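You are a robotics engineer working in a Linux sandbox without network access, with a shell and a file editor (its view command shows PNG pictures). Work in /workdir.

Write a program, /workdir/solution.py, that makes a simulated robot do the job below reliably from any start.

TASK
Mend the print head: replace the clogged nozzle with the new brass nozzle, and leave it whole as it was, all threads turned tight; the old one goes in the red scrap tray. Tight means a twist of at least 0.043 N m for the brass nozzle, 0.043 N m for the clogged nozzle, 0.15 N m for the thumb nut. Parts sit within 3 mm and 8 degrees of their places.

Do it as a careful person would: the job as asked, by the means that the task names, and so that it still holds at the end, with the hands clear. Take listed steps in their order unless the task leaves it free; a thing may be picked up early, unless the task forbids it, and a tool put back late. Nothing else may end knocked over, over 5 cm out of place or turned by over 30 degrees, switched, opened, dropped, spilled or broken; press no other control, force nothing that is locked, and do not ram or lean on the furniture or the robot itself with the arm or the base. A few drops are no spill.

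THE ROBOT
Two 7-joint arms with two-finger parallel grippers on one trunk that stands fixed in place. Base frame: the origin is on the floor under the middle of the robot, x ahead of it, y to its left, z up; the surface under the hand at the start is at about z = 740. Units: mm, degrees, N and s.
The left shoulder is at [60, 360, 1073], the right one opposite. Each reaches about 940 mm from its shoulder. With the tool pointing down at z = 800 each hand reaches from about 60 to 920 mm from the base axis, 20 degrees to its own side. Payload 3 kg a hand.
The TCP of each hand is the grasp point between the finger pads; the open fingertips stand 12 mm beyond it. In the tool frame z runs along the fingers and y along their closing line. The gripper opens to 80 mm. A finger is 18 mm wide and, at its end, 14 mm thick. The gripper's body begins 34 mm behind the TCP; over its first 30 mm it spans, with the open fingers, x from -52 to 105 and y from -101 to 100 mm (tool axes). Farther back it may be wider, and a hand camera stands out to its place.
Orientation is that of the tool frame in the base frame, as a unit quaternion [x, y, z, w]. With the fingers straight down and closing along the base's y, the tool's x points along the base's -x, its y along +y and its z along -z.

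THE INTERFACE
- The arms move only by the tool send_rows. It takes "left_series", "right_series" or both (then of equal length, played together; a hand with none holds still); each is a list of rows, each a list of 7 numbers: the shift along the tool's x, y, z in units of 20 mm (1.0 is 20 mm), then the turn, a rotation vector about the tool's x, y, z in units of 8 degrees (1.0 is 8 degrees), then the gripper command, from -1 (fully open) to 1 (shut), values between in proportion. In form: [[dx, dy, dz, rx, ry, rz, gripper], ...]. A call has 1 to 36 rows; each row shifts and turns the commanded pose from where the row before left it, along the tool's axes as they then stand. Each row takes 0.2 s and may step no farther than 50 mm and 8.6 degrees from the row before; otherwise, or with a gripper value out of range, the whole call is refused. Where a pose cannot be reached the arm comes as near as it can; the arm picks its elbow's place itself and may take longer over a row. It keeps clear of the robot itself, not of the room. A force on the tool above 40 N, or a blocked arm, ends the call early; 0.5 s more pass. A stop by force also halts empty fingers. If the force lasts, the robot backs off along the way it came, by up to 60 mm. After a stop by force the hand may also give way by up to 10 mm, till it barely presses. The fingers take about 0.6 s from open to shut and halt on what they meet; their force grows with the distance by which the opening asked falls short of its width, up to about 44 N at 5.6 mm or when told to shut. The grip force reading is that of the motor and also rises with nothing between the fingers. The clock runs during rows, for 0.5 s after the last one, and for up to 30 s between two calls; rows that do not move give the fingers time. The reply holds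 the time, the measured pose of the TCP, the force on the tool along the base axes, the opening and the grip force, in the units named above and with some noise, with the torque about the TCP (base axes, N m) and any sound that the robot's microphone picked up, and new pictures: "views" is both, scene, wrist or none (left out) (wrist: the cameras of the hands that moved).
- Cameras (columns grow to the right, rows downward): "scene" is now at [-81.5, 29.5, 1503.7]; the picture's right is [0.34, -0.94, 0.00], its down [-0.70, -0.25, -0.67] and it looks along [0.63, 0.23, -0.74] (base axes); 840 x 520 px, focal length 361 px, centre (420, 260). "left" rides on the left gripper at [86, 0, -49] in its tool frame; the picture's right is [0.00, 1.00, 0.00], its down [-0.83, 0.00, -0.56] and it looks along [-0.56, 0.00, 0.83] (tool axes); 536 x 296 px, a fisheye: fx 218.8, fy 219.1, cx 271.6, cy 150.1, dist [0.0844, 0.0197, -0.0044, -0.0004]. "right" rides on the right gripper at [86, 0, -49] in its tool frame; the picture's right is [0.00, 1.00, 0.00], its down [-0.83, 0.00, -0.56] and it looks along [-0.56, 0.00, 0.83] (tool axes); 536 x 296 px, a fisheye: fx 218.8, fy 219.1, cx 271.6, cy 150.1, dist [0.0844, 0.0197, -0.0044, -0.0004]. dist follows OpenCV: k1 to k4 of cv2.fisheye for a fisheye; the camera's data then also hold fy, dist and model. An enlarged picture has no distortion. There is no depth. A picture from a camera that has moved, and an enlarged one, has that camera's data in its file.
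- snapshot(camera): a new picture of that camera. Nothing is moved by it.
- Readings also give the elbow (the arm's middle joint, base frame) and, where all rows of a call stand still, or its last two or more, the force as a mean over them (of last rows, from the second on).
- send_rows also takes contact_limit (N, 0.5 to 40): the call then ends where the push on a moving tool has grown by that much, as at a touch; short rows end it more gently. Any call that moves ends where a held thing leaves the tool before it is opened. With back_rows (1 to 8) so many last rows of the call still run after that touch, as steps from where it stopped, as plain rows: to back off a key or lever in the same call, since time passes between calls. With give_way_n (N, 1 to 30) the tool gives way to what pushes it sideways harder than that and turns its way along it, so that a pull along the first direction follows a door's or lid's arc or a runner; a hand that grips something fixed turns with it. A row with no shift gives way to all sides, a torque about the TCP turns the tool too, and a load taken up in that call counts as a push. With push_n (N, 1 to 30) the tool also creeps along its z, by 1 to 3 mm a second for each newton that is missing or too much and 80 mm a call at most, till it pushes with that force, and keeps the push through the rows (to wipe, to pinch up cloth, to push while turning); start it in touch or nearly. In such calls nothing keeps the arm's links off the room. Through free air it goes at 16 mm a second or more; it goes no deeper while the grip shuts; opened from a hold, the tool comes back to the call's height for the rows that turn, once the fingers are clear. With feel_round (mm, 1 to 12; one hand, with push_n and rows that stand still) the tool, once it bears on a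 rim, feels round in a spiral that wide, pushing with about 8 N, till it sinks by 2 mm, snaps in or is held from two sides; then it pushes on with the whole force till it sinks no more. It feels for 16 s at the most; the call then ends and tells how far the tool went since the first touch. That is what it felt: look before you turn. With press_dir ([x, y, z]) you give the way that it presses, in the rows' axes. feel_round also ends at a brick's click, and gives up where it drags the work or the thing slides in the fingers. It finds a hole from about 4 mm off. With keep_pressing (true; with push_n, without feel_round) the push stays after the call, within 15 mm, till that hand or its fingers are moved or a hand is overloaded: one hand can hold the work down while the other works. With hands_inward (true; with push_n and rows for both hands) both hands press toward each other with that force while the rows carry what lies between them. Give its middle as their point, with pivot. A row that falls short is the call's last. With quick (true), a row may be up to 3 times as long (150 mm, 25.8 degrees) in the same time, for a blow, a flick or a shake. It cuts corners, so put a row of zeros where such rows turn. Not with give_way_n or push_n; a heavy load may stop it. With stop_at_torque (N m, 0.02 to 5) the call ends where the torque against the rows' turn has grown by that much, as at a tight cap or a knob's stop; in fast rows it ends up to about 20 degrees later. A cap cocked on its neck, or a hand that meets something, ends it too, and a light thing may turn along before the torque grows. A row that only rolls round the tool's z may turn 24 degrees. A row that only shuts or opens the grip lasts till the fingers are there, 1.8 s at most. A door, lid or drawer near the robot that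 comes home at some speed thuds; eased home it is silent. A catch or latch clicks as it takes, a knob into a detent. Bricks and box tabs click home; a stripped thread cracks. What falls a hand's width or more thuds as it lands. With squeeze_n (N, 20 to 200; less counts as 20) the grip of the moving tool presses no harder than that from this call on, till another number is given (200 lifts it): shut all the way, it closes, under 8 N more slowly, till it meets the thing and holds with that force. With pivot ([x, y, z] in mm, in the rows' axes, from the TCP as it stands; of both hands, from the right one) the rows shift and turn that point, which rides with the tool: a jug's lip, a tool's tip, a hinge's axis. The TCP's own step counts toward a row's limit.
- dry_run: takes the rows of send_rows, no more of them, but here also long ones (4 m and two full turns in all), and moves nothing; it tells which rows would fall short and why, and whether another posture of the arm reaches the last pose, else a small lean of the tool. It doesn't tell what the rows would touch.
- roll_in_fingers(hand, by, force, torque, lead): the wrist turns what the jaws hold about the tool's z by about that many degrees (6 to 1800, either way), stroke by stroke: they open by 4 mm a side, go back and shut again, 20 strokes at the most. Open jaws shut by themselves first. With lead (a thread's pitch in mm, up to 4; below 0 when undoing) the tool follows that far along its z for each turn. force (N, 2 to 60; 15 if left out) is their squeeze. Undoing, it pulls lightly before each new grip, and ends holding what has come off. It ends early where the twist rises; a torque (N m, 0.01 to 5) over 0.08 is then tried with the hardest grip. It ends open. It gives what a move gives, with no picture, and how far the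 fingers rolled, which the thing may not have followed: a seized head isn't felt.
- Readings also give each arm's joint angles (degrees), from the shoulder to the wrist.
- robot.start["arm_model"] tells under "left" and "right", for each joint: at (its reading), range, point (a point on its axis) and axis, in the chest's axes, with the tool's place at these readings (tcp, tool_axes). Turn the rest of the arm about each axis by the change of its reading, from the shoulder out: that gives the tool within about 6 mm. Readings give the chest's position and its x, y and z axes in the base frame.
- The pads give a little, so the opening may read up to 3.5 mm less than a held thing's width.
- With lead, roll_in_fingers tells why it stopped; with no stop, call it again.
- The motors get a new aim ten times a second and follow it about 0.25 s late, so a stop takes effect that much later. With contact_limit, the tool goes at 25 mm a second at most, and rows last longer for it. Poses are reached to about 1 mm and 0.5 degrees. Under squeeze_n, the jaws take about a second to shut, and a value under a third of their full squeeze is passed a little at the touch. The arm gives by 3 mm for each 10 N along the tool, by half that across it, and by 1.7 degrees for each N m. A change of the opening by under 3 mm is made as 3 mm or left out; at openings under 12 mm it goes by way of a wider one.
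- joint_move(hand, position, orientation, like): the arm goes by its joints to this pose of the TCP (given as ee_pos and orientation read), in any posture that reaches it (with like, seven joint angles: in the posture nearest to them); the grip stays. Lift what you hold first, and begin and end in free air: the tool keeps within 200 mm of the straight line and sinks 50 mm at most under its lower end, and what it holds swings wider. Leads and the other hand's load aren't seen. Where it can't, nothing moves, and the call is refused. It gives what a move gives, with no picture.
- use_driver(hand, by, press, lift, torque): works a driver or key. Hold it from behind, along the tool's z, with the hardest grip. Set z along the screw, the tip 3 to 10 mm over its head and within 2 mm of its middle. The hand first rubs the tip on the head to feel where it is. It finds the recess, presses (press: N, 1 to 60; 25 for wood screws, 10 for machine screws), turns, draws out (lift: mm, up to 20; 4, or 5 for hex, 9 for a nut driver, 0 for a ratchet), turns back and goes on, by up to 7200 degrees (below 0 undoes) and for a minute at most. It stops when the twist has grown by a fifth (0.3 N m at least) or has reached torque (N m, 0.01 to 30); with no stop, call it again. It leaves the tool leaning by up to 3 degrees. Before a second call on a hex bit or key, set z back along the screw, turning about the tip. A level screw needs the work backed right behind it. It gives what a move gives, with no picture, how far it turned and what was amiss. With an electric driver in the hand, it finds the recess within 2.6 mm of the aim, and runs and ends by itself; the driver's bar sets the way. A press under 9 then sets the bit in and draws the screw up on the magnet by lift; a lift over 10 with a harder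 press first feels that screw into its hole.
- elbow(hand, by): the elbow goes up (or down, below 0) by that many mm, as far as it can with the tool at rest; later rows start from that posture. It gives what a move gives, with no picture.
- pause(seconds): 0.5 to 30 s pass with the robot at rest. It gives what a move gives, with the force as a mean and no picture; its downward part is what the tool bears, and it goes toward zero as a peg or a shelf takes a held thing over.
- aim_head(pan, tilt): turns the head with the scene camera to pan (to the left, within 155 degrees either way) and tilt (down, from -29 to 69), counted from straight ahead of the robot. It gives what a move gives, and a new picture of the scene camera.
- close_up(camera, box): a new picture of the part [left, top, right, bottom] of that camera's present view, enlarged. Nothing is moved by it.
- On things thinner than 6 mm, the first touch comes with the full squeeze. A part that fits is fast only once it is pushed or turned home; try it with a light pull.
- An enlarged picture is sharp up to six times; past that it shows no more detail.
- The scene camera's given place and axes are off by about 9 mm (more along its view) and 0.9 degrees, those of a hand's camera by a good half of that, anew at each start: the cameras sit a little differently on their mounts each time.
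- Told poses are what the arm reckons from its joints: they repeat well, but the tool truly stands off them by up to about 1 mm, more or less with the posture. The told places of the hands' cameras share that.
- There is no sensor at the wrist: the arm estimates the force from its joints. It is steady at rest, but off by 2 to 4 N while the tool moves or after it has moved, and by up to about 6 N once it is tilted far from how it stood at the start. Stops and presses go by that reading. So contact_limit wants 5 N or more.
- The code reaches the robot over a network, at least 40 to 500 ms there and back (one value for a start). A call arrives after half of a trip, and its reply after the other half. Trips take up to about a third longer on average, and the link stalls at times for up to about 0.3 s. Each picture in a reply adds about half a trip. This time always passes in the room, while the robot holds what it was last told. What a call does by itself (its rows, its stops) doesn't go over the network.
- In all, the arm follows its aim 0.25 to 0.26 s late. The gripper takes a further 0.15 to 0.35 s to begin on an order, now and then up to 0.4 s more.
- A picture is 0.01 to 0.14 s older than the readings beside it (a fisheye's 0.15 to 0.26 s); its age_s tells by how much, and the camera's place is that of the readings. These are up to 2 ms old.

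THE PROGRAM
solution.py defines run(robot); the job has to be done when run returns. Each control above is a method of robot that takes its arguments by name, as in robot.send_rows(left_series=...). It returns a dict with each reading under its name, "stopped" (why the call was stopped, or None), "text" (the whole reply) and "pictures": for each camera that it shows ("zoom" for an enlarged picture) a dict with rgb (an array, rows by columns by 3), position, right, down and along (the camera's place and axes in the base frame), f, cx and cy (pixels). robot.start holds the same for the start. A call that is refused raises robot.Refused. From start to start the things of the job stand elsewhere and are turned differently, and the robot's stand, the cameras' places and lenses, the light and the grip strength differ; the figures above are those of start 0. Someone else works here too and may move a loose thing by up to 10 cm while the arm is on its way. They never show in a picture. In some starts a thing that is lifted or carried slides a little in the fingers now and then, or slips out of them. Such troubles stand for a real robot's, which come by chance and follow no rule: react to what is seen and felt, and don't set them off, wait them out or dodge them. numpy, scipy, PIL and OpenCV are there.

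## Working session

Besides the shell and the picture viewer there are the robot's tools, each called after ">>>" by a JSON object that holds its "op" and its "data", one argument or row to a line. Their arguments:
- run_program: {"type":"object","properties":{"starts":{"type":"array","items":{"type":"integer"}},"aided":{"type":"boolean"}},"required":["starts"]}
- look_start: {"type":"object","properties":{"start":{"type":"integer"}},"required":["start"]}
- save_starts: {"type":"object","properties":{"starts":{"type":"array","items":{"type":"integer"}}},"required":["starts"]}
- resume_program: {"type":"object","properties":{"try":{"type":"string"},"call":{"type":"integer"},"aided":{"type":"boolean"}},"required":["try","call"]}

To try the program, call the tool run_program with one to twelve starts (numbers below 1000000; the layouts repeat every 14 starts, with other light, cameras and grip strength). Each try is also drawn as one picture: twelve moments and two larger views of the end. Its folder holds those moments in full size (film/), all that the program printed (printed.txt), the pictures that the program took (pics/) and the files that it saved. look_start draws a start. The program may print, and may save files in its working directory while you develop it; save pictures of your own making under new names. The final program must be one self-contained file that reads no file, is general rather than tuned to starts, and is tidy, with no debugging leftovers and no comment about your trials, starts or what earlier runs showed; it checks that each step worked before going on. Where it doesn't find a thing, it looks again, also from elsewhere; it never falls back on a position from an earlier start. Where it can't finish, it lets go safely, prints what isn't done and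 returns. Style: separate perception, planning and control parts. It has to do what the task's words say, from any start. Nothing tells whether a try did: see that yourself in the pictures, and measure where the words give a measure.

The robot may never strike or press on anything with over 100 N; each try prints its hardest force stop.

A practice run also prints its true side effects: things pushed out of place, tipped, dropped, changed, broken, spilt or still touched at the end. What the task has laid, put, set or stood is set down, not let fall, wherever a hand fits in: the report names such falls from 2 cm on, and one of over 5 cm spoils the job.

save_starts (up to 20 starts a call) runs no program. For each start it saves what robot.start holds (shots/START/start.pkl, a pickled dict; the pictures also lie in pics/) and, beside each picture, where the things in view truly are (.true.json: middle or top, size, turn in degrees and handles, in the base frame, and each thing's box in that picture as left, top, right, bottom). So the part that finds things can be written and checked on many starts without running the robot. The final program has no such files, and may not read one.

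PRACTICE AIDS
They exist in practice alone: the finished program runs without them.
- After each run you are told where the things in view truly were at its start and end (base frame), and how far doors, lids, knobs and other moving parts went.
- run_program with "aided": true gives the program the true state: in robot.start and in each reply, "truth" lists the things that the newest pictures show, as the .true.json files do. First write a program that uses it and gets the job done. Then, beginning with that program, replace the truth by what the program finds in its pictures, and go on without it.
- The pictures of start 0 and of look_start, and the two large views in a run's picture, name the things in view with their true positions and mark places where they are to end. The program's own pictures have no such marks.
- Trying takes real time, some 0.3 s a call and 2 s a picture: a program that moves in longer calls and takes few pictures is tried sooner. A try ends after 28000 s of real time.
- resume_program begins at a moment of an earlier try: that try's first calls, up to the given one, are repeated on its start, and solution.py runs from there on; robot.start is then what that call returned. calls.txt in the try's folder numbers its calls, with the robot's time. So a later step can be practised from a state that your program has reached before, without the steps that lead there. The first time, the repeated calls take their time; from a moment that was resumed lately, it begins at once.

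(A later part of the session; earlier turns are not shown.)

```bash
cd /workdir && cat src/c_plan.py
```

```text
# ======================================================================================================================
# PLANNING: what the arms can reach, what they must keep clear of, and which poses to choose
# ======================================================================================================================

HOVER = 32.0
WARY = 112.0    # the height from which the hand feels its way down into a tight place


def pointing(position, camera_side, lean=0.0):
    """A tool pose: fingers down and the camera toward an azimuth, then the fingers swung that way by lean."""
    return shift(*position) @ turn(z=camera_side) @ turn(x=180) @ turn(y=lean)


def between(first, last, share):
    position = (1 - share) * at(first) + share * at(last)
    return put_at(first @ turn(*share * turn_of(inv(first) @ last)), position)


class Chain:
    """The kinematics of one arm. Joint angles come in rows of seven."""
    STRETCHED = 42.0    # the least bend of the elbow to work with
    SEEDS = np.array([(20, 35, 0, 95, j5, 55, j7) for j5 in (0, -100, 100) for j7 in (-150, -45, 60)], float)

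    def __init__(self, start, side):
        model, chest, tool = start["arm_model"][side], np.eye(4), np.eye(4)
        chest[:3] = np.c_[np.transpose(start["chest axes"]), start["chest position"]]
        tool[:3] = np.c_[Rotation.from_matrix(np.transpose(model["tool_axes"])).as_matrix(), model["tcp"]]
        self.zero, (self.low, self.high) = np.array(model["at"]), np.transpose(model["range"])
        self.points, self.axes = moved(chest, model["point"]), np.array(model["axis"]) @ chest[:3, :3].T
        self.tool, self.shoulder = chest @ tool, self.points[0]
        self.wrist = moved(inv(self.tool), self.points[4])
        self.roll_sign = np.sign(self.axes[6] @ self.tool[:3, 2])
        self.reach = length(self.forward(np.array([(0, 0, 0, self.STRETCHED, 0, 0, 0)]))[1][0, 4] - self.shoulder)

    def may_reach(self, pose):
        """A quick test: whether the wrist, which circles the tool's axis, can be near enough to the shoulder."""
        shoulder = moved(inv(pose), self.shoulder)
        return np.hypot(length(shoulder[:2]) - length(self.wrist[:2]), shoulder[2] - self.wrist[2]) < self.reach

    def forward(self, joints):
        """The tool's poses, and a point and the direction of each joint's axis."""
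        poses, points, axes = np.tile(np.eye(4), (len(joints), 1, 1)), [], []
        for point, axis, angles in zip(self.points, self.axes, (joints - self.zero).T):
            points.append(poses[:, :3] @ np.r_[point, 1])
            axes.append(poses[:, :3, :3] @ axis)
            step = np.tile(np.eye(4), (len(joints), 1, 1))
            step[:, :3, :3] = Rotation.from_rotvec(angles[:, None] * axis, degrees=True).as_matrix()
            step[:, :3, 3] = point - step[:, :3, :3] @ point
            poses = poses @ step
        return poses @ self.tool, np.stack(points, axis=1), np.stack(axes, axis=1)

    def solve(self, goals, joints, steps=36, margin=8):
        """Joint angles for each goal from the given ones, with the elbow up; and which goals they reach."""
        goals, joints = np.array(goals), np.array(joints, float)
        for step in range(steps):
            poses, points, axes = self.forward(joints)
            twist = Rotation.from_matrix(goals[:, :3, :3] @ poses[:, :3, :3].transpose(0, 2, 1)).as_rotvec()
            errors = np.c_[goals[:, :3, 3] - poses[:, :3, 3], 200 * twist]
            slopes = np.concatenate([np.cross(axes, poses[:, None, :3, 3] - points), 200 * axes], axis=2)
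            back = slopes @ inv(slopes.transpose(0, 2, 1) @ slopes + 100 * np.eye(6))
            pull = -joints * (0.05, 0, 0.3, 0, 0.03, 0, 0) * (step < steps - 8)
            pull -= np.einsum("nij,nkj,nk->ni", back, slopes, pull)
            change = np.degrees(np.einsum("nij,nj->ni", back, errors)) + pull
            change *= np.minimum(1, 20 / np.abs(change).max(axis=1, keepdims=True).clip(1e-9))
            joints = np.clip(joints + change, self.low + margin, self.high - margin)
        return joints, (np.linalg.norm(errors, axis=1) < 1) & (joints[:, 3] > self.STRETCHED)

    def strain(self, joints):
        """How near to its limits, to full stretch and to a straight wrist each posture is."""
        limits = ((2 * joints - self.low - self.high) / (self.high - self.low)) ** 8
        stretch, straight = np.maximum(65 - joints[:, 3], 0) / 15, np.maximum(30 - joints[:, 5], 0) / 12
        return limits.sum(axis=1) + (joints[:, 2] / 40) ** 2 + stretch ** 2 + straight ** 2 + (joints[:, 4] / 160) ** 2

    def postures(self, goals, present):
        """The best joint angles for each goal, and their cost, which is infinite where none reach it."""
        seeds = np.vstack([present, self.SEEDS])
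        joints, reached = self.solve(np.repeat(goals, len(seeds), axis=0), np.tile(seeds, (len(goals), 1)))
        costs = np.where(reached, self.strain(joints) + np.abs(joints - present).max(axis=1) / 200, np.inf)
        best = np.arange(len(goals)) * len(seeds) + costs.reshape(len(goals), -1).argmin(axis=1)
        return joints[best], costs[best]

    def roll_to_start(self, joints, way):
        """The roll about the tool's z that leaves the last joint room for a half turn that way, well within its range."""
        return self.roll_sign * ((self.low[6] + self.high[6]) / 2 - joints[6]) - 90 * way

    def links(self, joints):
        """Balls (x, y, z, radius) round the wrist and the forearm in each posture."""
        points = self.forward(joints)[1]
        forearm = [points[:, 4] + share * (points[:, 3] - points[:, 4]) for share in (0, 0.25, 0.5, 0.75, 1)]
        return np.pad(np.stack(forearm, axis=1), ((0, 0), (0, 0), (0, 1)), constant_values=80)


def balls_on(xs, ys, zs, spacing, radius):
    """Balls (x, y, z, radius) on the faces of a box."""
    spans = [np.linspace(*span, 2 + int(abs(span[1] - span[0]) / spacing)) for span in (xs, ys, zs)]
    points = box(*spans)
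    points = points[np.any((points == points.min(axis=0)) | (points == points.max(axis=0)), axis=1)]
    return np.c_[points, np.full(len(points), radius)]


@lru_cache(maxsize=2)
def body_balls(tight=False):
    """Balls on the hand's body, camera and wrist, in the tool's frame; their radii are the margins to keep."""
    boxes = (((-22, 22), (-101, 101), (-34, -50)), ((-32, 32), (-101, 101), (-50, -105)),
             ((-53, -28), (-18, 18), (-50, -88)), ((28, 108), (-15, 15), (-46, -80)))
    wrist = [(x, y, z, 58) for z in (-130, -170, -210, -250) for x, y in ((0, 0), (25, 25), (25, -25))]
    return np.vstack([wrist, *(balls_on(*spans, *((4, 2) if tight else (10, 6))) for spans in boxes)])


@lru_cache(maxsize=128)
def tool_balls(opening, tight=False):
    """Balls on the whole hand. The tight ones are many, and keep no more margin than the hand's errors need."""
    levels = (((0, FINGER_THICKNESS), (-6, FINGERTIP)), ((7, 20), (-18, -6)), ((12, 28), (-34, -18)))
    return np.vstack([body_balls(tight), *(balls_on((-9, 9), side * (opening / 2 + np.array(ys)), zs, 3 if tight else 7, 2)
                                           for side in (-1, 1) for ys, zs in levels)])


def jaw_balls(opening):
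    """Balls on the space between the fingertips."""
    return balls_on((-9, 9), (-opening / 2, opening / 2), (FINGERTIP - 1, FINGERTIP), 7, 2)


def travel_balls(opening, load, held):
    """The hand as it sweeps through the room: nothing may pass between its fingers, and it has its load."""
    corners = moved(held, load.corners[::3]) if load else np.zeros((0, 3))
    return np.vstack([tool_balls(round(opening)), jaw_balls(opening), np.c_[corners, np.full(len(corners), 4)]])


def carried(pose, balls):
    return np.c_[moved(pose, balls[:, :3]), balls[:, 3]]


class Room:
    """What is known of the table and the things on it."""

    def __init__(self, table):
        self.table = table
        self.places = {}            # the pose of each thing that is not in a hand and not lost
        self.map = None

    def seat(self, kind):
        return self.places[HEAD] @ kind.seat

    def is_on_head(self, kind):
        return kind in self.places and length(moved(inv(self.seat(kind)), moved(self.places[kind], kind.middle))[:2]) < 10 \
            and self.places[kind][2, 3] > self.table + 60

    def loose(self):
        """The things on the table that can be moved, the tray first."""
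        return [kind for kind in (TRAY, DUCT, SOCK, NUT, *NOZZLES) if kind in self.places and (kind is TRAY or not self.is_on_head(kind))]

    def neighbours(self, kind):
        """The loose parts that lie close enough to a thing to be in the fingers' way."""
        ball = np.r_[moved(self.places[kind], kind.middle), kind.radius][None]
        return [other for other in self.loose() if other not in (kind, TRAY) and self.gaps(ball, set(self.places) - {other})[0] < 30]

    def is_about(self, point):
        """Whether a point is on the part of the table where the job's things may be."""
        x, y, _ = moved(inv(self.places[HEAD]), point)
        return abs(x) < 480 and -430 < y < 230 and self.map.read(self.map.top, point)

    def floor_at(self, point):
        """The height of what a thing rests on at a point: the table, or the tray's floor."""
        return self.table + TRAY_FLOOR * self.is_in_tray(point)

    def is_in_tray(self, point):
        return TRAY in self.places and bool(np.all(np.abs(moved(inv(self.places[TRAY]), point)[:2]) < (56, 41)))

    def solids(self, without=()):
        return [(pose @ frame, np.array(spans, float)) for kind, pose in self.places.items() if kind not in without
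                for frame, *spans in kind.solids]

    def screens(self, kind):
        """Convex pieces to leave out of pictures when looking for a thing on the table: other things, and its own seat."""
        solids = self.solids([kind] if kind is NUT else [kind, TRAY])
        if kind.seat is not None:
            solids += [(self.seat(kind) @ shift(z=kind.thread) @ frame, spans) for frame, *spans in kind.solids]
        return [moved(pose, box(*spans)) for pose, spans in solids]

    def gaps(self, balls, without=()):
        """The gap between each ball and the nearest thing."""
        gaps = np.full(len(balls), np.inf)
        for pose, spans in self.solids(without):
            outside = np.abs(moved(inv(pose), balls[:, :3]) - spans.mean(axis=1)) - np.ptp(spans, axis=1) / 2
            gaps = np.minimum(gaps, np.linalg.norm(np.maximum(outside, 0), axis=1) - balls[:, 3])
        return gaps

    def clearance(self, balls, without=()):
        """The least gap between balls and things; below zero where they overlap, or where one sinks into the table."""
        return min(self.gaps(balls, without).min(), -1 if self.is_sunk(balls) else np.inf)

    def is_clear(self, pose, balls, without=(), margin=0):
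        """Whether balls carried to a pose keep clear of things. A few of them are tried first, which mostly tells."""
        return all(self.clearance(carried(pose, some), without) > margin for some in (balls[::1 + len(balls) // 300], balls))

    def has_room_for(self, kind, pose):
        """Whether a thing can be at a pose: on the table, and not inside what is fixed there."""
        middle, loose = moved(pose, kind.middle), set(self.places) - {HEAD, HOLDER}
        return self.is_about(middle) and self.gaps(np.r_[middle, 0.6 * kind.radius][None], loose | {kind})[0] > 0

    def is_sunk(self, balls):
        return np.min(balls[:, 2] - balls[:, 3]) < self.table - 3

    def space(self, points):
        """How far the bare table reaches round the spot under each point."""
        balls = np.c_[points[:, :2], np.tile((self.table + 3, 0), (len(points), 1))]
        return np.minimum(self.gaps(balls), self.map.read(self.map.bare, points))


@dataclass
class Option:
    """A tool pose to go down to from straight above."""
    cost: float
    pose: np.ndarray
    opening: float
    rise: float = HOVER
    joints: np.ndarray = None
    target: np.ndarray = None       # where the held thing is to be
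    margin: float = 0.0             # the clearance wanted beyond the usual one
    tight: bool = False             # whether less than the usual one has to do

    @property
    def hover(self):
        return shift(z=self.rise) @ self.pose


def choose(room, chain, present, options, without=(), suits=lambda option: True):
    """The cheapest option that suits and that the arm reaches with the hand clear of things all the way down, or None."""
    def clear_ones():
        near = (option for option in sorted(options, key=lambda option: option.cost) if chain.may_reach(option.pose))
        for option in itertools.islice(near, 9000):
            balls = tool_balls(round(option.opening), option.tight)
            rises = np.linspace(0, option.rise, 1 + int(np.ceil(option.rise / 16)))
            if all(room.is_clear(shift(z=rise) @ option.pose, balls, without, option.margin) for rise in rises) and suits(option):
                yield option

    candidates = clear_ones()
    for _ in range(8):
        group = list(itertools.islice(candidates, 24))
        if not group:
            break
        joints, costs = chain.postures([option.pose for option in group], present)
        upper, reached = chain.solve([option.hover for option in group], joints, steps=10)
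        clear = [room.clearance(links) > 0 for links in chain.links(joints)]
        costs = np.where(reached & clear, costs + [option.cost for option in group], np.inf)
        best = costs.argmin()
        if np.isfinite(costs[best]):
            return replace(group[best], cost=costs[best], joints=upper[best])
    return None


def route(room, chain, start, present, goal, joints, balls):
    """Tool poses that lead from start to goal clear of things: up, across by the joints, and down. Or None."""
    def gap(pose):
        return room.clearance(carried(pose, balls))

    allowed = min(0, gap(start), gap(goal)) - 0.5
    for height, back in ((-np.inf, 0), *itertools.product((170, 215, 300), (0,)), (215, 120), (320, 150)):
        ends = [put_at(pose, np.r_[at(pose)[:2] - back * heading(azimuth(at(pose) - chain.shoulder))[:2],
                                   max(pose[2, 3], room.table + height)]) for pose in (start, goal)]
        (first, last), reached = chain.solve(ends, [present, joints], steps=8, margin=0)
        if not reached.all() and height > 0:
            continue
        shares = np.linspace(0, 1, 2 + int(max(np.abs(last - first).max() / 5, length(at(ends[1]) - at(ends[0])) / 22)))
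        postures = first + shares[:, None] * (last - first)
        poses = chain.forward(postures)[0]
        across = [pose @ between(inv(poses[0]) @ ends[0], inv(poses[-1]) @ ends[1], share) for pose, share in zip(poses, shares)]
        climbs = [shift(z=end[2, 3] - pose[2, 3]) @ pose for pose, end in zip((start, goal), ends)]
        legs = [between(a, b, share) for a, b in ((start, climbs[0]), (climbs[0], ends[0]), (ends[1], climbs[1]), (climbs[1], goal))
                for share in np.linspace(0, 1, 2 + int(length(at(a) - at(b)) / 15))]
        lowest = min(start[2, 3], goal[2, 3], room.table + 70) - 3
        margins = np.minimum(12, 4 * np.minimum(np.arange(len(across)), np.arange(len(across))[::-1])) - 0.5
        if (all(gap(pose) > allowed for pose in legs)
                and all(gap(pose) > margin and pose[2, 3] > lowest for margin, pose in zip(margins, across))
                and all(room.clearance(links) > -10 for links in chain.links(postures))):
            return [climbs[0], *across, climbs[1], goal]
    return None


def stands(pose):
    return angle_between(pose[:3, 2], UP) < 25


def lies(pose):
    return abs(angle_between(pose[:3, 2], UP) - 90) < 35


def above_floor(room, pose):
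    """The tool pose, raised if need be so that its fingertips stay clear of what is under them."""
    lowest = moved(pose, box((-9, 9), (0,), (FINGERTIP,)))[:, 2].min()
    return shift(z=max(0.0, room.floor_at(at(pose)) + 1.6 - lowest)) @ pose


def top_grips(room, kind, pose, leans=(0,)):
    """Grips on a thing that stands, across its axis; on the duct, across its length too."""
    sides = azimuth(pose[:3, 0]) + np.array((0, 180) if kind is DUCT else range(0, 360, 45 if kind is NUT else 15))
    height = kind.grip - kind.thread * (pose[2, 3] < room.table + 60)
    pad = moved(pose, (0, 0, height - 7) if stands(pose) else kind.middle)
    return [Option(abs(lean) / 10 + extra, above_floor(room, pointing(pad, side, lean) @ shift(z=-7)), 2 * kind.radius + play)
            for side in sides for lean in leans for play, extra in ((12, 0), (7, 3))]


def side_grips(room, kind, pose, skews, leans):
    """Grips on a thing that lies. With no skew, the jaws close across it and the camera is on the side of its top."""
    options, size = [], np.ptp(kind.corners[:, 2])
    for skew, lean in itertools.product(skews, leans):
        slant = abs((skew + 90) % 180 - 90)
        lengthwise = slant > 60
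        pad = moved(pose, (0, 0, size / 2) if lengthwise else kind.middle)
        width = 2 * kind.radius + (size - 2 * kind.radius) * min(1.0, slant / 60)
        cost = abs(lean + 10) / 15 + (2 + (90 - slant) / 10 if lengthwise else slant / 10)
        grip = above_floor(room, pointing(pad, azimuth(pose[:3, 2]) + skew, lean) @ shift(z=-4))
        options += [Option(cost + extra, grip, width + play) for play, extra in ((14, 0), (7, 1))]
    return options


def mounting_grips(room, kind, pose):
    """Grips from which the thing can go straight onto its seat."""
    if kind in NOZZLES:
        return side_grips(room, kind, pose, (0,), (-10, -5, 0, -17, -24)) if lies(pose) else []
    return top_grips(room, kind, pose) if stands(pose) else []


def any_grips(room, kind, pose):
    """All plain grips on a thing; on one that has fallen over, best those from which it can be set upright."""
    leans = (0, 10, -10, 20, -20, 30, 40, 45, 50)
    grips = side_grips(room, kind, pose, range(0, 360, 5), leans) if lies(pose) else top_grips(room, kind, pose, leans)
    if kind in (NUT, SOCK, DUCT) and not stands(pose):
        for grip in grips:
            grip.cost += min(cost for cost, _ in attitudes(kind, inv(grip.pose) @ pose, (-20, 45)))
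    return grips


def tight_grips(room, kind, pose):
    """Grips with little room round the hand; also those in which one finger of the wide open hand draws the thing in."""
    middle, options = moved(pose, kind.middle), []
    corners = moved(pose, kind.corners) - middle
    for side, offset in itertools.product(range(0, 360, 5), (0, -5, 5)):
        closing = heading(side - 90)
        extent = corners[np.abs(corners @ heading(side) - offset) < 12] @ closing
        low, high = extent.min() - 3, extent.max() + 3
        for opening, aside in ((high - low, (high + low) / 2), (80, high - 40), (80, low + 40)):
            if high - low > 80 or not room.has_room_for(kind, shift(*aside * closing) @ pose):
                continue
            for lean, margin in itertools.product((0, 2, 4, 6, 10, 20, 30, 40, 50, 55), (0, 2)):
                grip = above_floor(room, pointing(middle + offset * heading(side) + aside * closing, side, lean) @ shift(z=-4))
                cost = (high - low) / 10 + abs(offset) / 3 + lean / 30 - 2 * margin
                options.append(Option(cost, grip, opening, WARY, margin=margin, tight=True))
    return options


def sweeps(room, chain, kind, pose):
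    """Strokes of the wide open hand in which the back of one finger pushes a thing away from the print head."""
    def tool_at(point, side):
        tools = (above_floor(room, pointing(point * (1, 1, 0), side, lean) @ shift(z=-FINGERTIP)) for lean in (*range(12), 15, 20, 30))
        tool = next(filter(chain.may_reach, tools), None)
        return tool if tool is not None and room.is_clear(tool, tool_balls(80, True), [kind]) else None

    middle, options = moved(pose, kind.middle), []
    corners = moved(pose, kind.corners) - middle
    for side, finger, offset, veer in itertools.product(range(0, 360, 3), (-1, 1), range(-6, 7, 2), range(-20, 21, 10)):
        facing, across = finger * heading(side - 90), heading(side)
        course = heading(azimuth(facing) + veer)
        if angle_between(course, (middle - at(room.places[HEAD])) * (1, 1, 0)) > 85:
            continue
        back = 3 - np.min(corners[np.abs(corners @ across - offset) < 12] @ facing)
        start = middle + offset * across - back * course - (40 + FINGER_THICKNESS) * facing
        path = list(itertools.takewhile(lambda tool: tool is not None, (tool_at(start + way * course, side) for way in range(0, 46, 3))))
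        if len(path) > 6:
            freedom = room.gaps(np.r_[middle + at(path[-1]) - at(path[0]) + 45 * UP, 0][None], [kind])[0]
            options.append(Option(abs(offset) / 8 - len(path) / 2 - freedom / 4, path[0], 80, WARY, target=path[-1], tight=True))
    return options


def attitudes(kind, held, leans=range(-25, 81, 5)):
    """(cost, attitude) for the ways to set a held thing down: a nozzle as flat as can be, the rest as upright."""
    poses = [pointing((0, 0, 0), 0, lean) @ held for lean in leans]
    tilts = [angle_between(pose[:3, 2], UP) for pose in poses]
    if kind in NOZZLES:
        return [(abs(tilt - 90) / 30 + abs(lean) / 60, pose) for tilt, lean, pose in zip(tilts, leans, poses)]
    upright = [(0.0, np.eye(4))] if tilts[np.argmin(np.abs(leans))] < 15 else []
    return upright or [(tilt / 4, pose) for tilt, pose in zip(tilts, poses)]


def seatings(room, kind, held):
    """Tool poses that bring a held thing to its seat, or to the start of its thread."""
    seat = room.seat(kind) @ shift(z=kind.thread)
    return [Option(0, seat @ turn(z=spin) @ inv(held), 2 * kind.radius + 8, kind.entry - kind.thread + 12,
                   target=seat @ turn(z=spin)) for spin in ((0,) if kind is DUCT else range(0, 360, 10))]


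def resting(room, kind, pose, spot):
    """The pose moved so that the thing's middle is over the spot and its lowest point on what is under it."""
    pose = shift(*spot - moved(pose, kind.middle)) @ pose
    return shift(z=room.floor_at(spot) - moved(pose, kind.corners)[:, 2].min()) @ pose


def settled(room, kind, pose):
    """The pose that a thing tips into when it is let go on the table."""
    tilt, middle = angle_between(pose[:3, 2], UP), moved(pose, kind.middle)
    tip = min((angle_between(rest[:3, 2], UP) - tilt for rest, _ in kind.rests), key=abs)
    return resting(room, kind, turn(*tip * heading(azimuth(pose[:3, 2]) + 90)) @ pose, middle)


def placings(room, kind, held, spots):
    """Tool poses that set a held thing down at one of the (cost, spot)s; a nozzle best with its tip toward the robot."""
    options, head = [], room.places[HEAD]
    for (extra, attitude), yaw in itertools.product(attitudes(kind, held), range(0, 360, 30)):
        target = resting(room, kind, turn(z=yaw) @ attitude, at(head))
        tool = target @ inv(held)
        if room.is_sunk(carried(tool, body_balls())):
            continue
        extra += angle_between((target[:3, 2] if kind is NEW_NOZZLE else tool[:3, 0]), head[:3, 1]) / 150
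        for cost, spot in spots:
            step = shift(*np.r_[spot[:2], room.floor_at(spot)] - at(head))
            options.append(Option(cost + extra, above_floor(room, step @ tool), 2 * kind.radius + 12, target=step @ target))
    return options


def tray_placings(room, kind, held):
    spots = [(np.hypot(x, y) / 25, moved(room.places[TRAY], (x, y, 0))) for x in (-24, 0, 24) for y in (-12, 0, 12)]
    return placings(room, kind, held, spots)


def table_placings(room, kind, held, shoulder):
    """Placings on bare table, best in front of the print head and within easy reach of the given shoulder."""
    grid = box(range(-340, 341, 20), range(-160, 221, 20), (0,))
    points = moved(room.places[HEAD], grid)
    space = room.space(points)
    costs = (np.hypot(grid[:, 0], grid[:, 1] - 60) / 100 + np.maximum(0, 70 - space) / 20 + (grid[:, 1] < 0)
             + np.maximum(0, np.linalg.norm((points - shoulder)[:, :2], axis=1) - 620) / 40)
    spots = [(costs[k], points[k]) for k in np.argsort(costs) if space[k] > 40 and not room.is_in_tray(points[k])][:50]
    options = [replace(option, margin=5) for option in placings(room, kind, held, spots)]
    if kind is DUCT and options:
        space = room.space(np.vstack([moved(option.target, kind.corners[::9]) for option in options]))
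        options = list(itertools.compress(options, space.reshape(len(options), -1).min(axis=1) > 14))
    return options


CLOSE_OVER = (0, 0, 170)
LOOKOUTS = (((0, 60, 285), 90), ((40, -10, 215), 0), ((-40, -10, 215), 180), ((200, 50, 230), 90), ((-200, 50, 230), 90))


def lookouts(room, chain, position, camera_side):
    """Tool poses near one of LOOKOUTS, which are places and camera sides in the print head's frame."""
    head = room.places[HEAD]
    point = moved(head, position)
    homeward = heading(azimuth(chain.shoulder - point))
    return [Option(abs(swing) / 10 + back / 20, pointing(point + back * homeward, azimuth(head[:3, 0]) + camera_side + swing), 80, 0)
            for swing in (0, 20, -20) for back in (0, 40, 90, 150, 220)]


def parking(chain, pan):
    """A tool pose near the arm's shoulder, out of the way of the scene camera at that pan."""
    outward = np.sign(chain.shoulder[1])
    swing = outward * np.clip(1.8 * (outward * pan - 15), 0, 90)
    return pointing(chain.shoulder + 270 * heading(swing) + 27 * UP, swing + 180)


def effort(room, chain, present):
    """How hard it is for an arm to reach the nut and the nozzle from above, and the bore from the side."""
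    sideways = inv(pointing((0, 0, 10.5), 0, -10)) @ NEW_NOZZLE.rests[0][0]
    tasks = [top_grips(room, kind, room.seat(kind)) for kind in (NUT, OLD_NOZZLE)] + [seatings(room, NEW_NOZZLE, sideways)]
    options = [choose(room, chain, present, task, (NUT, DUCT, SOCK, OLD_NOZZLE)) for task in tasks]
    return sum(option.cost if option else 100 for option in options)
```

```bash
cd /workdir && cat src/b_percep.py; cat dev/debug.py
```

```text
# ======================================================================================================================
# PERCEPTION: shapes are fitted to the colour edges of pictures
# ======================================================================================================================

def camera_pose(picture):
    pose = np.eye(4)
    pose[:3] = np.array([picture[key] for key in ("right", "down", "along", "position")]).T
    return pose


def zoom_box(picture, point, zoom):
    """The part of a camera's plain picture to enlarge, round a point given in the camera's frame."""
    off_axis = np.arctan2(length(point[:2]), point[2])
    if "dist" in picture:
        radius = off_axis * np.polyval([*picture["dist"][::-1], 1], off_axis ** 2)
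    else:
        radius = np.tan(min(off_axis, 1.4))
    pixel = (picture["cx"], picture["cy"]) + picture["f"] * radius * point[:2] / max(length(point[:2]), 1e-6)
    size = np.array(picture["rgb"].shape[1::-1])
    half = size / zoom / 2
    pixel = np.clip(pixel, half, size - half)
    return np.r_[pixel - half, pixel + half].tolist()


class View:
    """An undistorted picture and where it was taken from. A hand's view also knows its tool and jaws."""

    def __init__(self, picture, tool=None, opening=None, mount=np.zeros(6)):
        self.rgb = picture["rgb"]
        self.tones = cv2.GaussianBlur(np.log(self.rgb.astype(np.float32) + 14), (0, 0), 0.8)
        self.size = np.array(self.rgb.shape[1::-1])
        self.focal, self.centre = picture["f"], np.array([picture["cx"], picture["cy"]])
        self.told = camera_pose(picture)
        if tool is not None:
            self.told[:3, 3] = moved(tool, CAMERA_ON_TOOL)
        self.tool, self.opening = tool, opening
        self.eye = self.eye_for(mount)

    def eye_for(self, mount):
        """The camera's pose, given its error of shift and turn along the tool's axes."""
        pivot = put_at(np.eye(4) if self.tool is None else self.tool, at(self.told))
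        return pivot @ nudge(mount) @ inv(pivot) @ self.told

    def pixels(self, points):
        """The pixels of points given in the camera's frame."""
        return self.centre + self.focal * points[..., :2] / np.maximum(points[..., 2:], 1)

    def project(self, points):
        return self.pixels(moved(inv(self.eye), points))

    def on_level(self, pixel, z):
        ray = self.eye[:3, :3] @ np.r_[(pixel - self.centre) / self.focal, 1]
        return at(self.eye) + ray * (z - self.eye[2, 3]) / min(ray[2], -1e-3)

    def shows(self, pixels, margin=0):
        return np.all((pixels >= margin) & (pixels <= self.size - 1 - margin), axis=-1)

    def mask(self, pieces):
        """The pixels covered by convex pieces given in the camera's frame."""
        mask = np.zeros(self.rgb.shape[:2], np.uint8)
        for piece in pieces:
            hull = cv2.convexHull(np.clip(self.pixels(piece), -2e4, 2e4).astype(np.float32))
            cv2.fillConvexPoly(mask, np.round(hull * 8).astype(np.int32), 1, shift=3)
        return mask

    def hidden(self, others=()):
        """The pixels covered by the camera's own hand and by other pieces, given in the base frame."""
        own = [] if self.tool is None else [moved(self.tool, piece) for piece in hand_pieces(self.opening)]
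        return self.mask([moved(inv(self.eye), piece) for piece in [*own, *others]])


def sample(image, pixels):
    pixels = np.asarray(pixels, np.float32)
    grid = pixels.reshape(len(pixels), -1, 2)
    values = cv2.remap(image, grid[..., 0], grid[..., 1], cv2.INTER_LINEAR, borderMode=cv2.BORDER_REPLICATE)
    return values.reshape(pixels.shape[:-1] + image.shape[2:])


def outline(view, shape, seen, hidden, spacing=4):
    """Points on the visible outline of a shape whose pose in the camera's frame is seen; their normals and cues;
    and which of them belong to flat marks."""
    found, in_front = [np.zeros((0, 9))], np.zeros_like(hidden)
    for patch in shape:
        if patch.facing * (inv(seen)[2, 3] - patch.pieces[0][0, 2]) < 0.2 * abs(patch.facing) * length(at(seen)):
            continue
        pieces = [moved(seen, piece) for piece in patch.pieces]
        inside = view.mask(pieces)
        if not patch.facing:
            inside = in_front = inside | in_front
        for local, piece in zip(patch.pieces, pieces):
            pixels = view.pixels(piece)
            hull = cv2.convexHull(pixels.astype(np.float32), returnPoints=False)[:, 0]
            sides = pixels[np.roll(hull, -1)] - pixels[hull]
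            spans = np.linalg.norm(sides, axis=1) + 1e-6
            ends = np.cumsum(spans)
            along = np.arange(0, ends[-1], max(spacing, ends[-1] / 400))
            side = np.searchsorted(ends, along)
            share = 1 - (ends[side] - along) / spans[side]
            points = local[hull[side]] + share[:, None] * (local[np.roll(hull, -1)[side]] - local[hull[side]])
            normals = sides[side, ::-1] * (1, -1) / spans[side, None]
            here = view.pixels(moved(seen, points))
            keep = view.shows(here, 5) & (sample(inside, here + 2 * normals) == 0)
            keep &= (sample(hidden, here + 3 * normals) == 0) & (sample(hidden, here - 3 * normals) == 0)
            found.append(np.c_[points, normals, np.tile((*patch.colour.cue, patch.facing), (len(points), 1))][keep])
    found = np.vstack(found)
    return found[:, :3], found[:, 3:5], found[:, 5:8], found[:, 8] != 0


def edge_offsets(view, pixels, normals, cues, reach):
    """How far along each normal the cue falls most steeply, and how steeply."""
    steps = np.arange(-reach - 2, reach + 2.1, 0.5)
    levels = np.einsum("nmc,nc->nm", sample(view.tones, pixels[:, None] + steps[:, None] * normals[:, None]), cues)
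    fall, steps = levels[:, :-4] - levels[:, 4:], steps[2:-2]
    favoured = np.sqrt(np.maximum(fall, 0)) * np.exp(-0.5 * (steps / reach) ** 2)
    favoured[:, 1:-1] *= (fall[:, 1:-1] >= fall[:, :-2]) & (fall[:, 1:-1] >= fall[:, 2:])
    best, rows = favoured[:, 1:-1].argmax(axis=1) + 1, np.arange(len(pixels))
    before, peak, after = (fall[rows, best + k] for k in (-1, 0, 1))
    fine = np.clip(0.25 * (after - before) / np.maximum(2 * peak - before - after, 1e-6), -0.25, 0.25)
    return steps[best] + fine, np.where(favoured[rows, best] > 0, peak, 0)


@dataclass
class Sight:
    """A shape in a view; seen(parameters) gives the shape's pose in the camera's frame."""
    view: View
    shape: list
    seen: object
    hidden: np.ndarray


@dataclass
class Match:
    """The outline of a sight, and the edges next to it."""
    sight: Sight
    points: np.ndarray
    normals: np.ndarray
    marks: np.ndarray
    goals: np.ndarray       # where each edge lies along its normal
    trusts: np.ndarray

    @classmethod
    def of(cls, sight, values, reach):
        points, normals, cues, marks = outline(sight.view, sight.shape, sight.seen(values), sight.hidden)
        if len(points) < 12:
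            return cls(sight, points[:0], normals[:0], marks[:0], np.zeros(0), np.zeros(0))
        pixels = sight.view.pixels(moved(sight.seen(values), points))
        offsets, steepness = edge_offsets(sight.view, pixels, normals, cues, reach)
        return cls(sight, points, normals, marks, np.sum(pixels * normals, axis=1) + offsets,
                   np.clip((steepness - 0.04) / 0.12, 0, 1))

    def misses(self, values):
        return np.sum(self.sight.view.pixels(moved(self.sight.seen(values), self.points)) * self.normals, axis=1) - self.goals

    def share(self, values):
        """How much of the outline lies on edges. The marks, which tell top from bottom, have a fixed part in that."""
        hits = (np.abs(self.misses(values)) < 1.6) & (self.trusts > 0.25)
        marks = hits[self.marks].mean() if self.marks.any() else 1
        return hits[~self.marks].sum() / max(np.sum(~self.marks), 12) * (0.65 + 0.35 * marks)


def fit(sights, spreads, start=None, reaches=(14, 9, 5, 3, 3)):
    """The parameters, each near zero within its spread, that lay the outlines on edges; and each sight's share that do."""
    spreads = np.asarray(spreads, float)
    free = np.flatnonzero(spreads)
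    values = np.zeros(len(spreads)) if start is None else np.array(start, float)
    for reach in reaches:
        matches = [Match.of(sight, values, reach) for sight in sights]
        base, *nearby = (np.concatenate([match.misses(trial) for match in matches])
                         for trial in (values, *values + 0.02 * np.eye(len(values))[free]))
        slopes, trusts = (np.array(nearby) - base).T / 0.02, np.concatenate([match.trusts for match in matches])
        step = np.zeros(len(free))
        for scale in np.geomspace(reach, max(0.7, reach / 6), 6):
            weights = trusts / (1 + ((base + slopes @ step) / scale) ** 2) ** 2 / 4
            normal = slopes.T @ (weights[:, None] * slopes) + np.diag(spreads[free] ** -2)
            step = -np.linalg.solve(normal, slopes.T @ (weights * base) + values[free] / spreads[free] ** 2)
        values[free] += step
    return values, np.array([match.share(values) for match in matches])


def slide(view, shape, seen, hidden, reach):
    """Slide the shape across the picture, by up to reach pixels, to where its outline meets the most edges."""
    points, normals, cues, _ = outline(view, shape, seen, hidden)
    if len(points) < 12:
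        return 0.0, seen
    points, normals, cues = (part[::1 + len(points) // 90] for part in (points, normals, cues))
    stride = max(1.5, reach / 12)
    steps = np.arange(-reach, reach + 0.1, stride)
    shifts = np.array(list(itertools.product(steps, steps)))
    pixels, across = view.pixels(moved(seen, points))[:, None] + shifts, 1.3 * stride * normals[:, None]
    fall = sample(view.tones, pixels - across) - sample(view.tones, pixels + across)
    scores = np.clip(np.einsum("nmc,nc->nm", fall, cues), -0.1, 0.35).mean(axis=0)
    depth = moved(seen, points)[:, 2].mean()
    return scores.max(), shift(*shifts[scores.argmax()] * depth / view.focal) @ seen


def rim(mask, width):
    """The pixels just outside a mask."""
    return cv2.dilate(mask, np.ones((2 * width + 1,) * 2)) > cv2.dilate(mask, np.ones((3, 3)))


def colour_match(view, shape, seen, hidden):
    """From 0 to 1: whether the shape's solid patches have their colours, and the first one's ends at its outline.

    A patch that mirrors has no colour of its own; it only has to differ from what is beside it."""
    masks = [view.mask([moved(seen, piece) for piece in patch.pieces]) for patch in shape if not patch.facing]
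    width = int(0.1 * np.sqrt(masks[0].sum())) + 2

    def share(test, region):
        tones = view.tones[region & (hidden == 0)]
        return test(tones).mean() if len(tones) > 8 else 0.5

    corners = view.pixels(moved(seen, np.vstack(shape[0].pieces)))
    in_sight = view.shows(corners).mean() * np.sum(masks[0] > hidden) / max(masks[0].sum(), 1)
    match = min(1, in_sight / 0.3) * min(1, 1.3 - 1.3 * share(shape[0].colour.covers, rim(masks[0], width)))
    in_front = np.zeros_like(hidden)
    for patch, mask in zip(shape, masks):
        test = patch.colour.covers
        if patch.colour.mirrors:
            test = partial(stand_out, view.tones[rim(mask, width) > (in_front | hidden)])
        match *= min(1, share(test, mask > in_front) / 0.5)
        in_front |= mask
    return match


def stand_out(ground, tones):
    """Which tones are unlike those of the ground."""
    if len(ground) < 8:
        return np.ones(len(tones))
    ground = ground[::1 + len(ground) // 60]
    return np.quantile(np.linalg.norm(tones[:, None] - ground, axis=2), 0.1, axis=1) > 0.2


SURE = 0.4      # the quality from which a fit is believed
MOUNT_SPREAD = (7, 5, 7, 0.35, 0.35, 0.35)
ON_TABLE = (15, 15, 0.3, 0.2, 0.2, 20)


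def refine(view, kind, pose, spreads=ON_TABLE, others=(), axes=np.eye(4), reach=3.0):
    """Fit a pose that is right to about reach mm. The spreads are along the given axes. Returns quality and pose."""
    pivot = put_at(axes, moved(pose, kind.middle))
    seen = inv(view.eye) @ pivot
    sight = Sight(view, kind.shape, lambda step: seen @ nudge(step) @ inv(pivot) @ pose, view.hidden(others))
    first = int(np.clip(reach * view.focal / max(seen[2, 3], 1), 4, 40))
    step, shares = fit([sight], spreads, reaches=np.geomspace(first, 3, 5).round().tolist() + [3])
    quality = shares[0] * colour_match(view, kind.shape, sight.seen(step), sight.hidden)
    return quality, view.eye @ sight.seen(step)


def best(hits):
    """The best of some (quality, result)s; of none, one of no quality."""
    return max(hits, key=lambda hit: hit[0], default=(0.0, None))


def blobs(view, kind, level, hidden):
    """Pixels that stand out in the kind's colour at the kind's size, the plainest first."""
    distance = length(view.on_level(view.size / 2, level) - at(view.eye))
    size = kind.radius * view.focal / min(distance, 1500)
    shrink = max(1.0, size / 6)
    coloured = (kind.shape[0].colour.covers(view.tones) & (hidden == 0)).astype(np.float32)
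    coloured = cv2.resize(coloured, None, fx=1 / shrink, fy=1 / shrink, interpolation=cv2.INTER_AREA)
    near, wide = (cv2.GaussianBlur(coloured, (0, 0), share * size / shrink, borderType=cv2.BORDER_CONSTANT)
                  for share in (0.6, 1.6))
    contrast = near - wide
    peaks = np.argwhere((contrast >= cv2.dilate(contrast, np.ones((7, 7)))) & (contrast > 0.1))
    return (peaks[np.argsort(-contrast[tuple(peaks.T)]), ::-1] + 0.5) * shrink - 0.5


def search(view, kind, table, allowed=lambda point: True, others=(), tries=5):
    """Where a thing rests in the view: a list of (quality, pose), the best first."""
    hidden, found = view.hidden(others), []
    level = table + moved(kind.rests[0][0], kind.middle)[2]
    pixels = [pixel for pixel in blobs(view, kind, level, hidden)[:60] if allowed(view.on_level(pixel, level))]
    for pixel in pixels[:tries]:
        for rest, yaws in kind.rests:
            height = table + moved(rest, kind.middle)[2]
            spot = view.on_level(pixel, height)
            reach = 0.5 * kind.radius * view.focal / length(spot - at(view.eye))
            guesses = []
            for yaw in yaws:
                pose = turn(z=azimuth(spot - at(view.eye)) + yaw) @ rest
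                pose = shift(*(spot - moved(pose, kind.middle))) @ pose
                score, seen = slide(view, kind.shape, inv(view.eye) @ pose, hidden, reach)
                there = view.on_level(view.pixels(moved(seen, kind.middle)), height)
                guesses.append((score, shift(*(there - spot)) @ pose))
            guesses = [guess for _, guess in sorted(guesses, key=lambda guess: -guess[0])]
            reversed_ones = [guess for guess in guesses[2:] if not is_near(guess, guesses[0], np.inf, 130)]
            for guess in guesses[:2] + reversed_ones[:1]:
                quality, pose = refine(view, kind, guess, others=others, reach=0.25 * kind.radius)
                if 0.05 < quality < 0.6:
                    quality, pose = refine(view, kind, pose, others=others, reach=0.2 * kind.radius)
                found.append((quality, pose))
    return sorted(found, key=lambda hit: -hit[0])


def without_steel(kind):
    return replace(kind, shape=[patch for patch in kind.shape if patch.colour is not STEEL])


def in_hand(view, kind, held):
    """The pose of a held thing in the tool's frame, and whether it is seen to sit at the angle it was taken at.

    One camera can hardly tell a shift along its ray, so the pose is kept unless the thing has plainly slid or swung.
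    A nozzle's shank may blend in with what is behind it; it only serves to tell which way round the nozzle is."""
    jaws = view.tool @ np.diag([1, min(1, view.opening / (2 * kind.radius)) if kind is SOCK else 1, 1, 1])
    middle = moved(held, kind.middle)

    def fitted(look, slides=(0, 5, -5), swings=(0,), give=0):
        spreads = (0.1 * give, 0.5, 3, 0.5, 3 * give, {NUT: 8, DUCT: 3}.get(kind, 0.7))
        guesses = [shift(*middle) @ nudge((0, 0, slid, 0, swung, 0)) @ shift(*-middle) @ held @ turn(z=spin)
                   for slid, swung, spin in itertools.product(slides, swings, kind.spins)]
        quality, pose = best(refine(view, look, jaws @ guess, spreads, axes=view.tool, reach=4) for guess in guesses)
        pose = inv(jaws) @ pose
        return quality, put_at(turn(*turn_of(pose)), at(pose))

    quality, pose = fitted(without_steel(kind), (0,))
    if quality < 0.6:
        quality, pose = best([(quality + 0.1, pose), fitted(without_steel(kind), (5, -5))])
    rival, bar = best([]), quality + 0.15
    if kind in NOZZLES:
        rival, bar = fitted(kind, swings=(180,)), fitted(kind)[0]
    elif quality < 0.55 or kind is DUCT:
        rival = fitted(kind, swings=(0, 12, -12, 25, -25, 180), give=1)
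    if rival[0] > max(SURE, bar) and angle_between(rival[1][:3, 2], held[:3, 2]) > 4:
        return rival[1], False
    if quality < SURE:
        return held, False
    slid = (moved(pose, kind.middle) - middle)[2]
    return shift(z=-slid * (abs(slid) < 1.5)) @ pose, True


def on_seat(view, kind, seat):
    """How far above its seat a part is, and the quality. A nozzle's steel shank is out of sight there."""
    spreads = (0.4, 0.4, 3, 0.4, 0.4, 15 * (kind is NUT) + 0.5)
    quality, pose = best(refine(view, without_steel(kind), seat @ shift(z=height) @ turn(z=yaw), spreads)
                         for height in np.arange(0, kind.entry + 1, 3) for yaw in kind.spins)
    return (inv(seat) @ pose)[2, 3], quality


def calibrate_on_pads(view):
    """The error of a hand camera's mount, from where it sees the finger pads; and how well they fit."""
    sight = pad_sight(view)
    middle = moved(inv(view.told), at(view.tool))
    results = []
    for depth in range(-30, 31, 5):
        seen = shift(*middle * depth / length(middle)) @ inv(view.told) @ view.tool
        seen = slide(view, sight.shape, seen, sight.hidden, 0.15 * view.focal)[1]
        start = np.r_[at(inv(seen)) - CAMERA_ON_TOOL, 0, 0, 0]
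        mount, shares = fit([sight], MOUNT_SPREAD, start)
        results.append((shares[0], mount))
    return best(results)[::-1]


def pad_sight(view):
    return Sight(view, [Patch(DARK, pad_pieces(view.opening))], lambda values: inv(view.eye_for(values[:6])) @ view.tool,
                 np.zeros(view.rgb.shape[:2], np.uint8))


def calibrate_on_head(pad_view, views, mount, head):
    """The mount's error, the print head's pose and the nut's yaw on it, from views all round; and the worst fit."""
    def sights(values):
        result = [pad_sight(pad_view)]
        nut = [moved(head @ nudge(values[6:12]) @ NUT.seat, drum(13.5, 0, 17.5))]
        for view in views:
            def seen(values, view=view):
                return inv(view.eye_for(values[:6])) @ head @ nudge(values[6:12])

            view.eye = view.eye_for(values[:6])
            result += [Sight(view, DUCT.shape, lambda v, seen=seen: seen(v) @ DUCT.seat, view.hidden(nut)),
                       Sight(view, NUT.shape, lambda v, seen=seen: seen(v) @ NUT.seat @ turn(z=v[12]), view.hidden())]
        return result

    spreads = (*MOUNT_SPREAD, 10, 10, 10, 0, 0, 5, 30)
    values = np.r_[mount, np.zeros(7)]
    values = fit(sights(values), spreads, values, reaches=(30, 20, 12, 8))[0]
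    values, shares = max((fit(sights(values), spreads, np.r_[values[:12], yaw], reaches=(6, 4, 3, 3)) for yaw in (-15, 0, 15)),
                         key=lambda result: result[1].sum())
    return values[:6], head @ nudge(values[6:12]), values[12], np.median(shares[1::2])


class TableMap:
    """The table from above, drawn from one view: how far its top goes, and where it is bare."""
    CELL, HALF = 4, 130     # mm, and cells to each side

    def __init__(self, view, frame):
        self.frame = frame
        ring = np.round(view.project(moved(frame, disc(110, 0, corners=120))))
        warmth, woody = view.tones @ np.float32(WOOD.cue), WOOD.covers(view.tones) & (view.hidden() == 0)
        usual = np.median(sample(warmth, ring)[sample(woody.astype(np.uint8), ring) > 0])
        wood = cv2.morphologyEx((woody & (warmth > usual - 0.22)).astype(np.uint8), cv2.MORPH_CLOSE, np.ones((5, 5)))
        labels = cv2.connectedComponents(cv2.morphologyEx(wood, cv2.MORPH_OPEN, np.ones((7, 7))))[1]
        near = sample(labels.astype(np.float32), ring).astype(int)
        stretch = np.argwhere(labels == np.bincount(near[near > 0], minlength=1).argmax())[:, ::-1]
        top = cv2.fillConvexPoly(np.zeros_like(wood), cv2.convexHull(stretch.astype(np.int32)), 1)
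        x, y = np.meshgrid(*[self.CELL * np.arange(-self.HALF, self.HALF + 1)] * 2)
        pixels = view.project(moved(frame, np.dstack([x, y, 0 * x])))
        seen = (sample(top, pixels) > 0) & view.shows(pixels)
        self.top = seen | (y < 0) | ~view.shows(pixels) & (y < y[seen].max(initial=0))
        self.bare = self.CELL * cv2.distanceTransform(sample(wood & top, pixels) * view.shows(pixels), cv2.DIST_L2, 3)

    def read(self, layer, points):
        cells = np.clip(np.round(moved(inv(self.frame), points) / self.CELL + self.HALF), 0, 2 * self.HALF).astype(int)
        return layer[cells[..., 1], cells[..., 0]]


# ---------------- development wrapper (not part of the final program) ----------------
import pickle, time, traceback, functools
np.set_printoptions(precision=1, suppress=True, linewidth=200)
_LOG = open('trace.txt', 'w'); _S = dict(n=0, t=0.0, depth=0, truth={}); _REC = []
def _log(*a):
    print(f"{_S['n']:4d} {_S['t']:6.1f} " + ' ' * _S['depth'] + ' '.join(str(x) for x in a), file=_LOG, flush=True)
def _fmt(v):
    if isinstance(v, Kind): return v.name.split()[0] if 'noz' in v.name else v.name.split()[-1]
    if isinstance(v, Hand): return v.side
    if isinstance(v, View): return f'pic{getattr(v, "n", 0)}'
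    if isinstance(v, Option): return f'<c{v.cost:.1f} {_tool(v.pose)} w{v.opening:.0f} q{None if v.joints is None else v.joints.round().astype(int).tolist()}>'.replace(', ', ',')
    if isinstance(v, np.ndarray) and v.shape == (4, 4): return f'{at(v)}z{(v[:3, 2] * 100).round().astype(int)}y{azimuth(v[:3, 0]):.0f}'
    if isinstance(v, np.ndarray): return str(v) if v.size < 10 else '[..]'
    if isinstance(v, (float, np.floating)): return f'{v:.2f}'
    if isinstance(v, (list, tuple)): return '(' + ' '.join(_fmt(x) for x in v[:4]) + ')' if not (len(v) and isinstance(v[0], np.ndarray) and v[0].ndim == 2 and v[0].shape[1] == 3) else '..'
    if callable(v): return getattr(v, '__name__', '.')
    return str(v)
def _tool(T):
    side = azimuth(T[:3, 1]) + 90
    return f"{at(T)} s{(side + 180) % 360 - 180:.0f} l{np.degrees(np.arctan2(T[:3, 2] @ heading(side), -T[2, 2])):.0f}"
class _Robot:
    def __init__(s, r): s.r = r; s.start = r.start; s.Refused = r.Refused
    def __getattr__(s, name):
        def call(**k):
            try: r = getattr(s.r, name)(**k)
            except s.r.Refused as e:
                _log('REFUSED', name, e); raise
            _S['n'] += 1; _S['t'] = r.get('time', _S['t'])
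            for t in r.get('truth', ()):
                if 'centre' in t: _S['truth'][t['name']] = (t, _S['n'])
            side = k.get('hand') or ('left' if 'left_series' in k else 'right' if 'right_series' in k else None)
            if side:
                rows = k.get(side + '_series', ()); T = shift(*r[side + '_ee_pos']); T[:3, :3] = Rotation.from_quat(r[side + '_orientation']).as_matrix()
                known = ('left', 'right', 'chest', 'head', 'time', 'stops so far', 'text', 'pictures', 'truth')
                extra = {a: b for a, b in r.items() if not a.startswith(known) and b is not None}
                _log('.', name[:4], side[0], len(rows), {a: (b if not isinstance(b, list) else '..') for a, b in k.items() if 'series' not in a and a != 'hand'} or '', _tool(T), 'w', r[side + '_gripper_width'], 'F', np.array(r[side + '_contact_force']),
                     np.round(r[side + '_joint angles']).astype(int) if len(rows) > 12 or not rows else '', (str(extra.get('stopped', '')).split('):')[-1][:60] + ' ' + str({a: b for a, b in extra.items() if not a.startswith('stopped')})[:120]) if extra else '')
            return r
        return call
def _wrap(owner, name, pre=False, rec=False):
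    f = owner[name] if isinstance(owner, dict) else getattr(owner, name)
    @functools.wraps(f)
    def g(*a, **k):
        args = ' '.join(_fmt(x) for x in a if not isinstance(x, (Job, Room)) and not (isinstance(x, list) and x and isinstance(x[0], Option)))
        if pre: _log('>', name, args)
        _S['depth'] += 1; t0 = time.process_time()
        try: r = f(*a, **k)
        except Exception as e:
            _S['depth'] -= 1; _log('!', name, repr(e)[:200]); raise
        _S['depth'] -= 1
        if not pre or r is not None: _log('=', name, '' if pre else args, '->', _fmt(r), f'{time.process_time() - t0:.1f}s' if time.process_time() - t0 > 1 and not pre else '')
        if rec and isinstance(a[0], View):
            _REC.append(dict(f=name, n=a[0].n, tool=a[0].tool, opening=a[0].opening, mount=a[0].m, kind=getattr(a[1], 'name', None) if len(a) > 1 else None,
                             arg=[x for x in a[2:] if isinstance(x, (np.ndarray, float))], res=r if name != 'search' else r[:3]))
            t = _S['truth'].get(_REC[-1]['kind'])
            if t and t[1] == _S['n']:
                _REC[-1]['truth'] = t[0]
                pose = a[0].tool @ r[0] if name == 'in_hand' else r[0][1] if name == 'search' and r else None
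                _log('   truth', t[0]['centre'], 'yaw', t[0]['yaw'], 'tilt', t[0]['tilt'], '' if pose is None else f'mine {moved(pose, (a[1].corners.min(0) + a[1].corners.max(0)) / 2)} tilt {angle_between(pose[:3, 2], UP):.1f}', f"intool {moved(inv(a[0].tool), t[0]['centre'])}" if name == 'in_hand' else '')
        return r
    owner.__setitem__(name, g) if isinstance(owner, dict) else setattr(owner, name, g)
_vinit = View.__init__
def _vi(s, picture, tool=None, opening=None, mount=np.zeros(6)):
    _vinit(s, picture, tool, opening, mount); s.n = _S['n'] + 1; s.m = mount
View.__init__ = _vi
for _n in [n for n in vars(Job) if not n.startswith('_') and n not in ('steps', 'run', 'insist', 'use', 'go', 'find_leaflet', 'set_head', 'approach', 'look_at_seat', 'recall') and callable(getattr(Job, n))]: _wrap(Job, _n, pre=True)
for _n in ('swing_over',): _wrap(Hand, _n, pre=True)
for _n in ('choose', 'lower'): _wrap(Hand, _n)
for _n in ('search', 'in_hand', 'on_seat', 'calibrate_on_pads'): _wrap(globals(), _n, rec=True)
for _n in ('calibrate_on_head', 'effort'): _wrap(globals(), _n)
def _dump(tag, **k):
    room = _S['job'].room
    pickle.dump(dict(k, table=room.table, places={a.name: b for a, b in room.places.items()}, map=room.map and vars(room.map),
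                     hands={h.side: dict(pose=h.pose, joints=h.joints, opening=h.opening, load=getattr(h.load, 'name', None), held=h.held, mount=h.mount) for h in _S['job'].hands}), open(f"dump_{_S['n']}_{tag}.pkl", 'wb'))
_ji = Job.__init__
def _jinit(s, robot): _ji(s, robot); _S['job'] = s; pickle.dump({a: b for a, b in robot.start.items() if a != 'pictures'}, open('start.pkl', 'wb'))
Job.__init__ = _jinit
_route = route
def route(room, chain, *a):
    r = _route(room, chain, *a)
    if r is None: _log('ROUTE NONE'); _dump('route', args=a, side='left' if chain.shoulder[1] > 0 else 'right')
    return r
_si = Setback.__init__
def _sinit(s, *a): _si(s, *a); _dump('setback')
Setback.__init__ = _sinit
_loc = Job.locate
_la = Hand.look_at
def _look_at(s, *a):
    _S['view'] = _la(s, *a); return _S['view']
Hand.look_at = _look_at
def _locate(s, hand, kind, *a):
    prior = s.room.places.get(kind); r = _loc(s, hand, kind, *a); v = _S['view']
    if kind in s.room.places: _REC.append(dict(f='locate', n=v.n, tool=v.tool, opening=v.opening, mount=v.m, kind=kind.name, arg=[prior], res=s.room.places[kind], truth=_S['truth'].get(kind.name, [None])[0]))
    pass; _log('   located', _fmt(s.room.places.get(kind)), 'truth', *([_S['truth'][kind.name][0][k] for k in ('centre', 'yaw', 'tilt')] if kind.name in _S['truth'] else ())); return r
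Job.locate = _locate
_print = print
def print(*a, **k):
    if 'file' in k: return _print(*a, **k)
    _log('PRINT', *a); _print(f"[{_S['n']}]", str(a[0])[:110])
_run = run
def run(robot):
    try:
        _run(_Robot(robot))
    except Exception:
        _log(traceback.format_exc()); _print(traceback.format_exc()[-500:])
    finally:
        pickle.dump(_REC, open('rec.pkl', 'wb')); _print('calls', _S['n'], 'time', _S['t'], 'cpu', round(time.process_time()))
```

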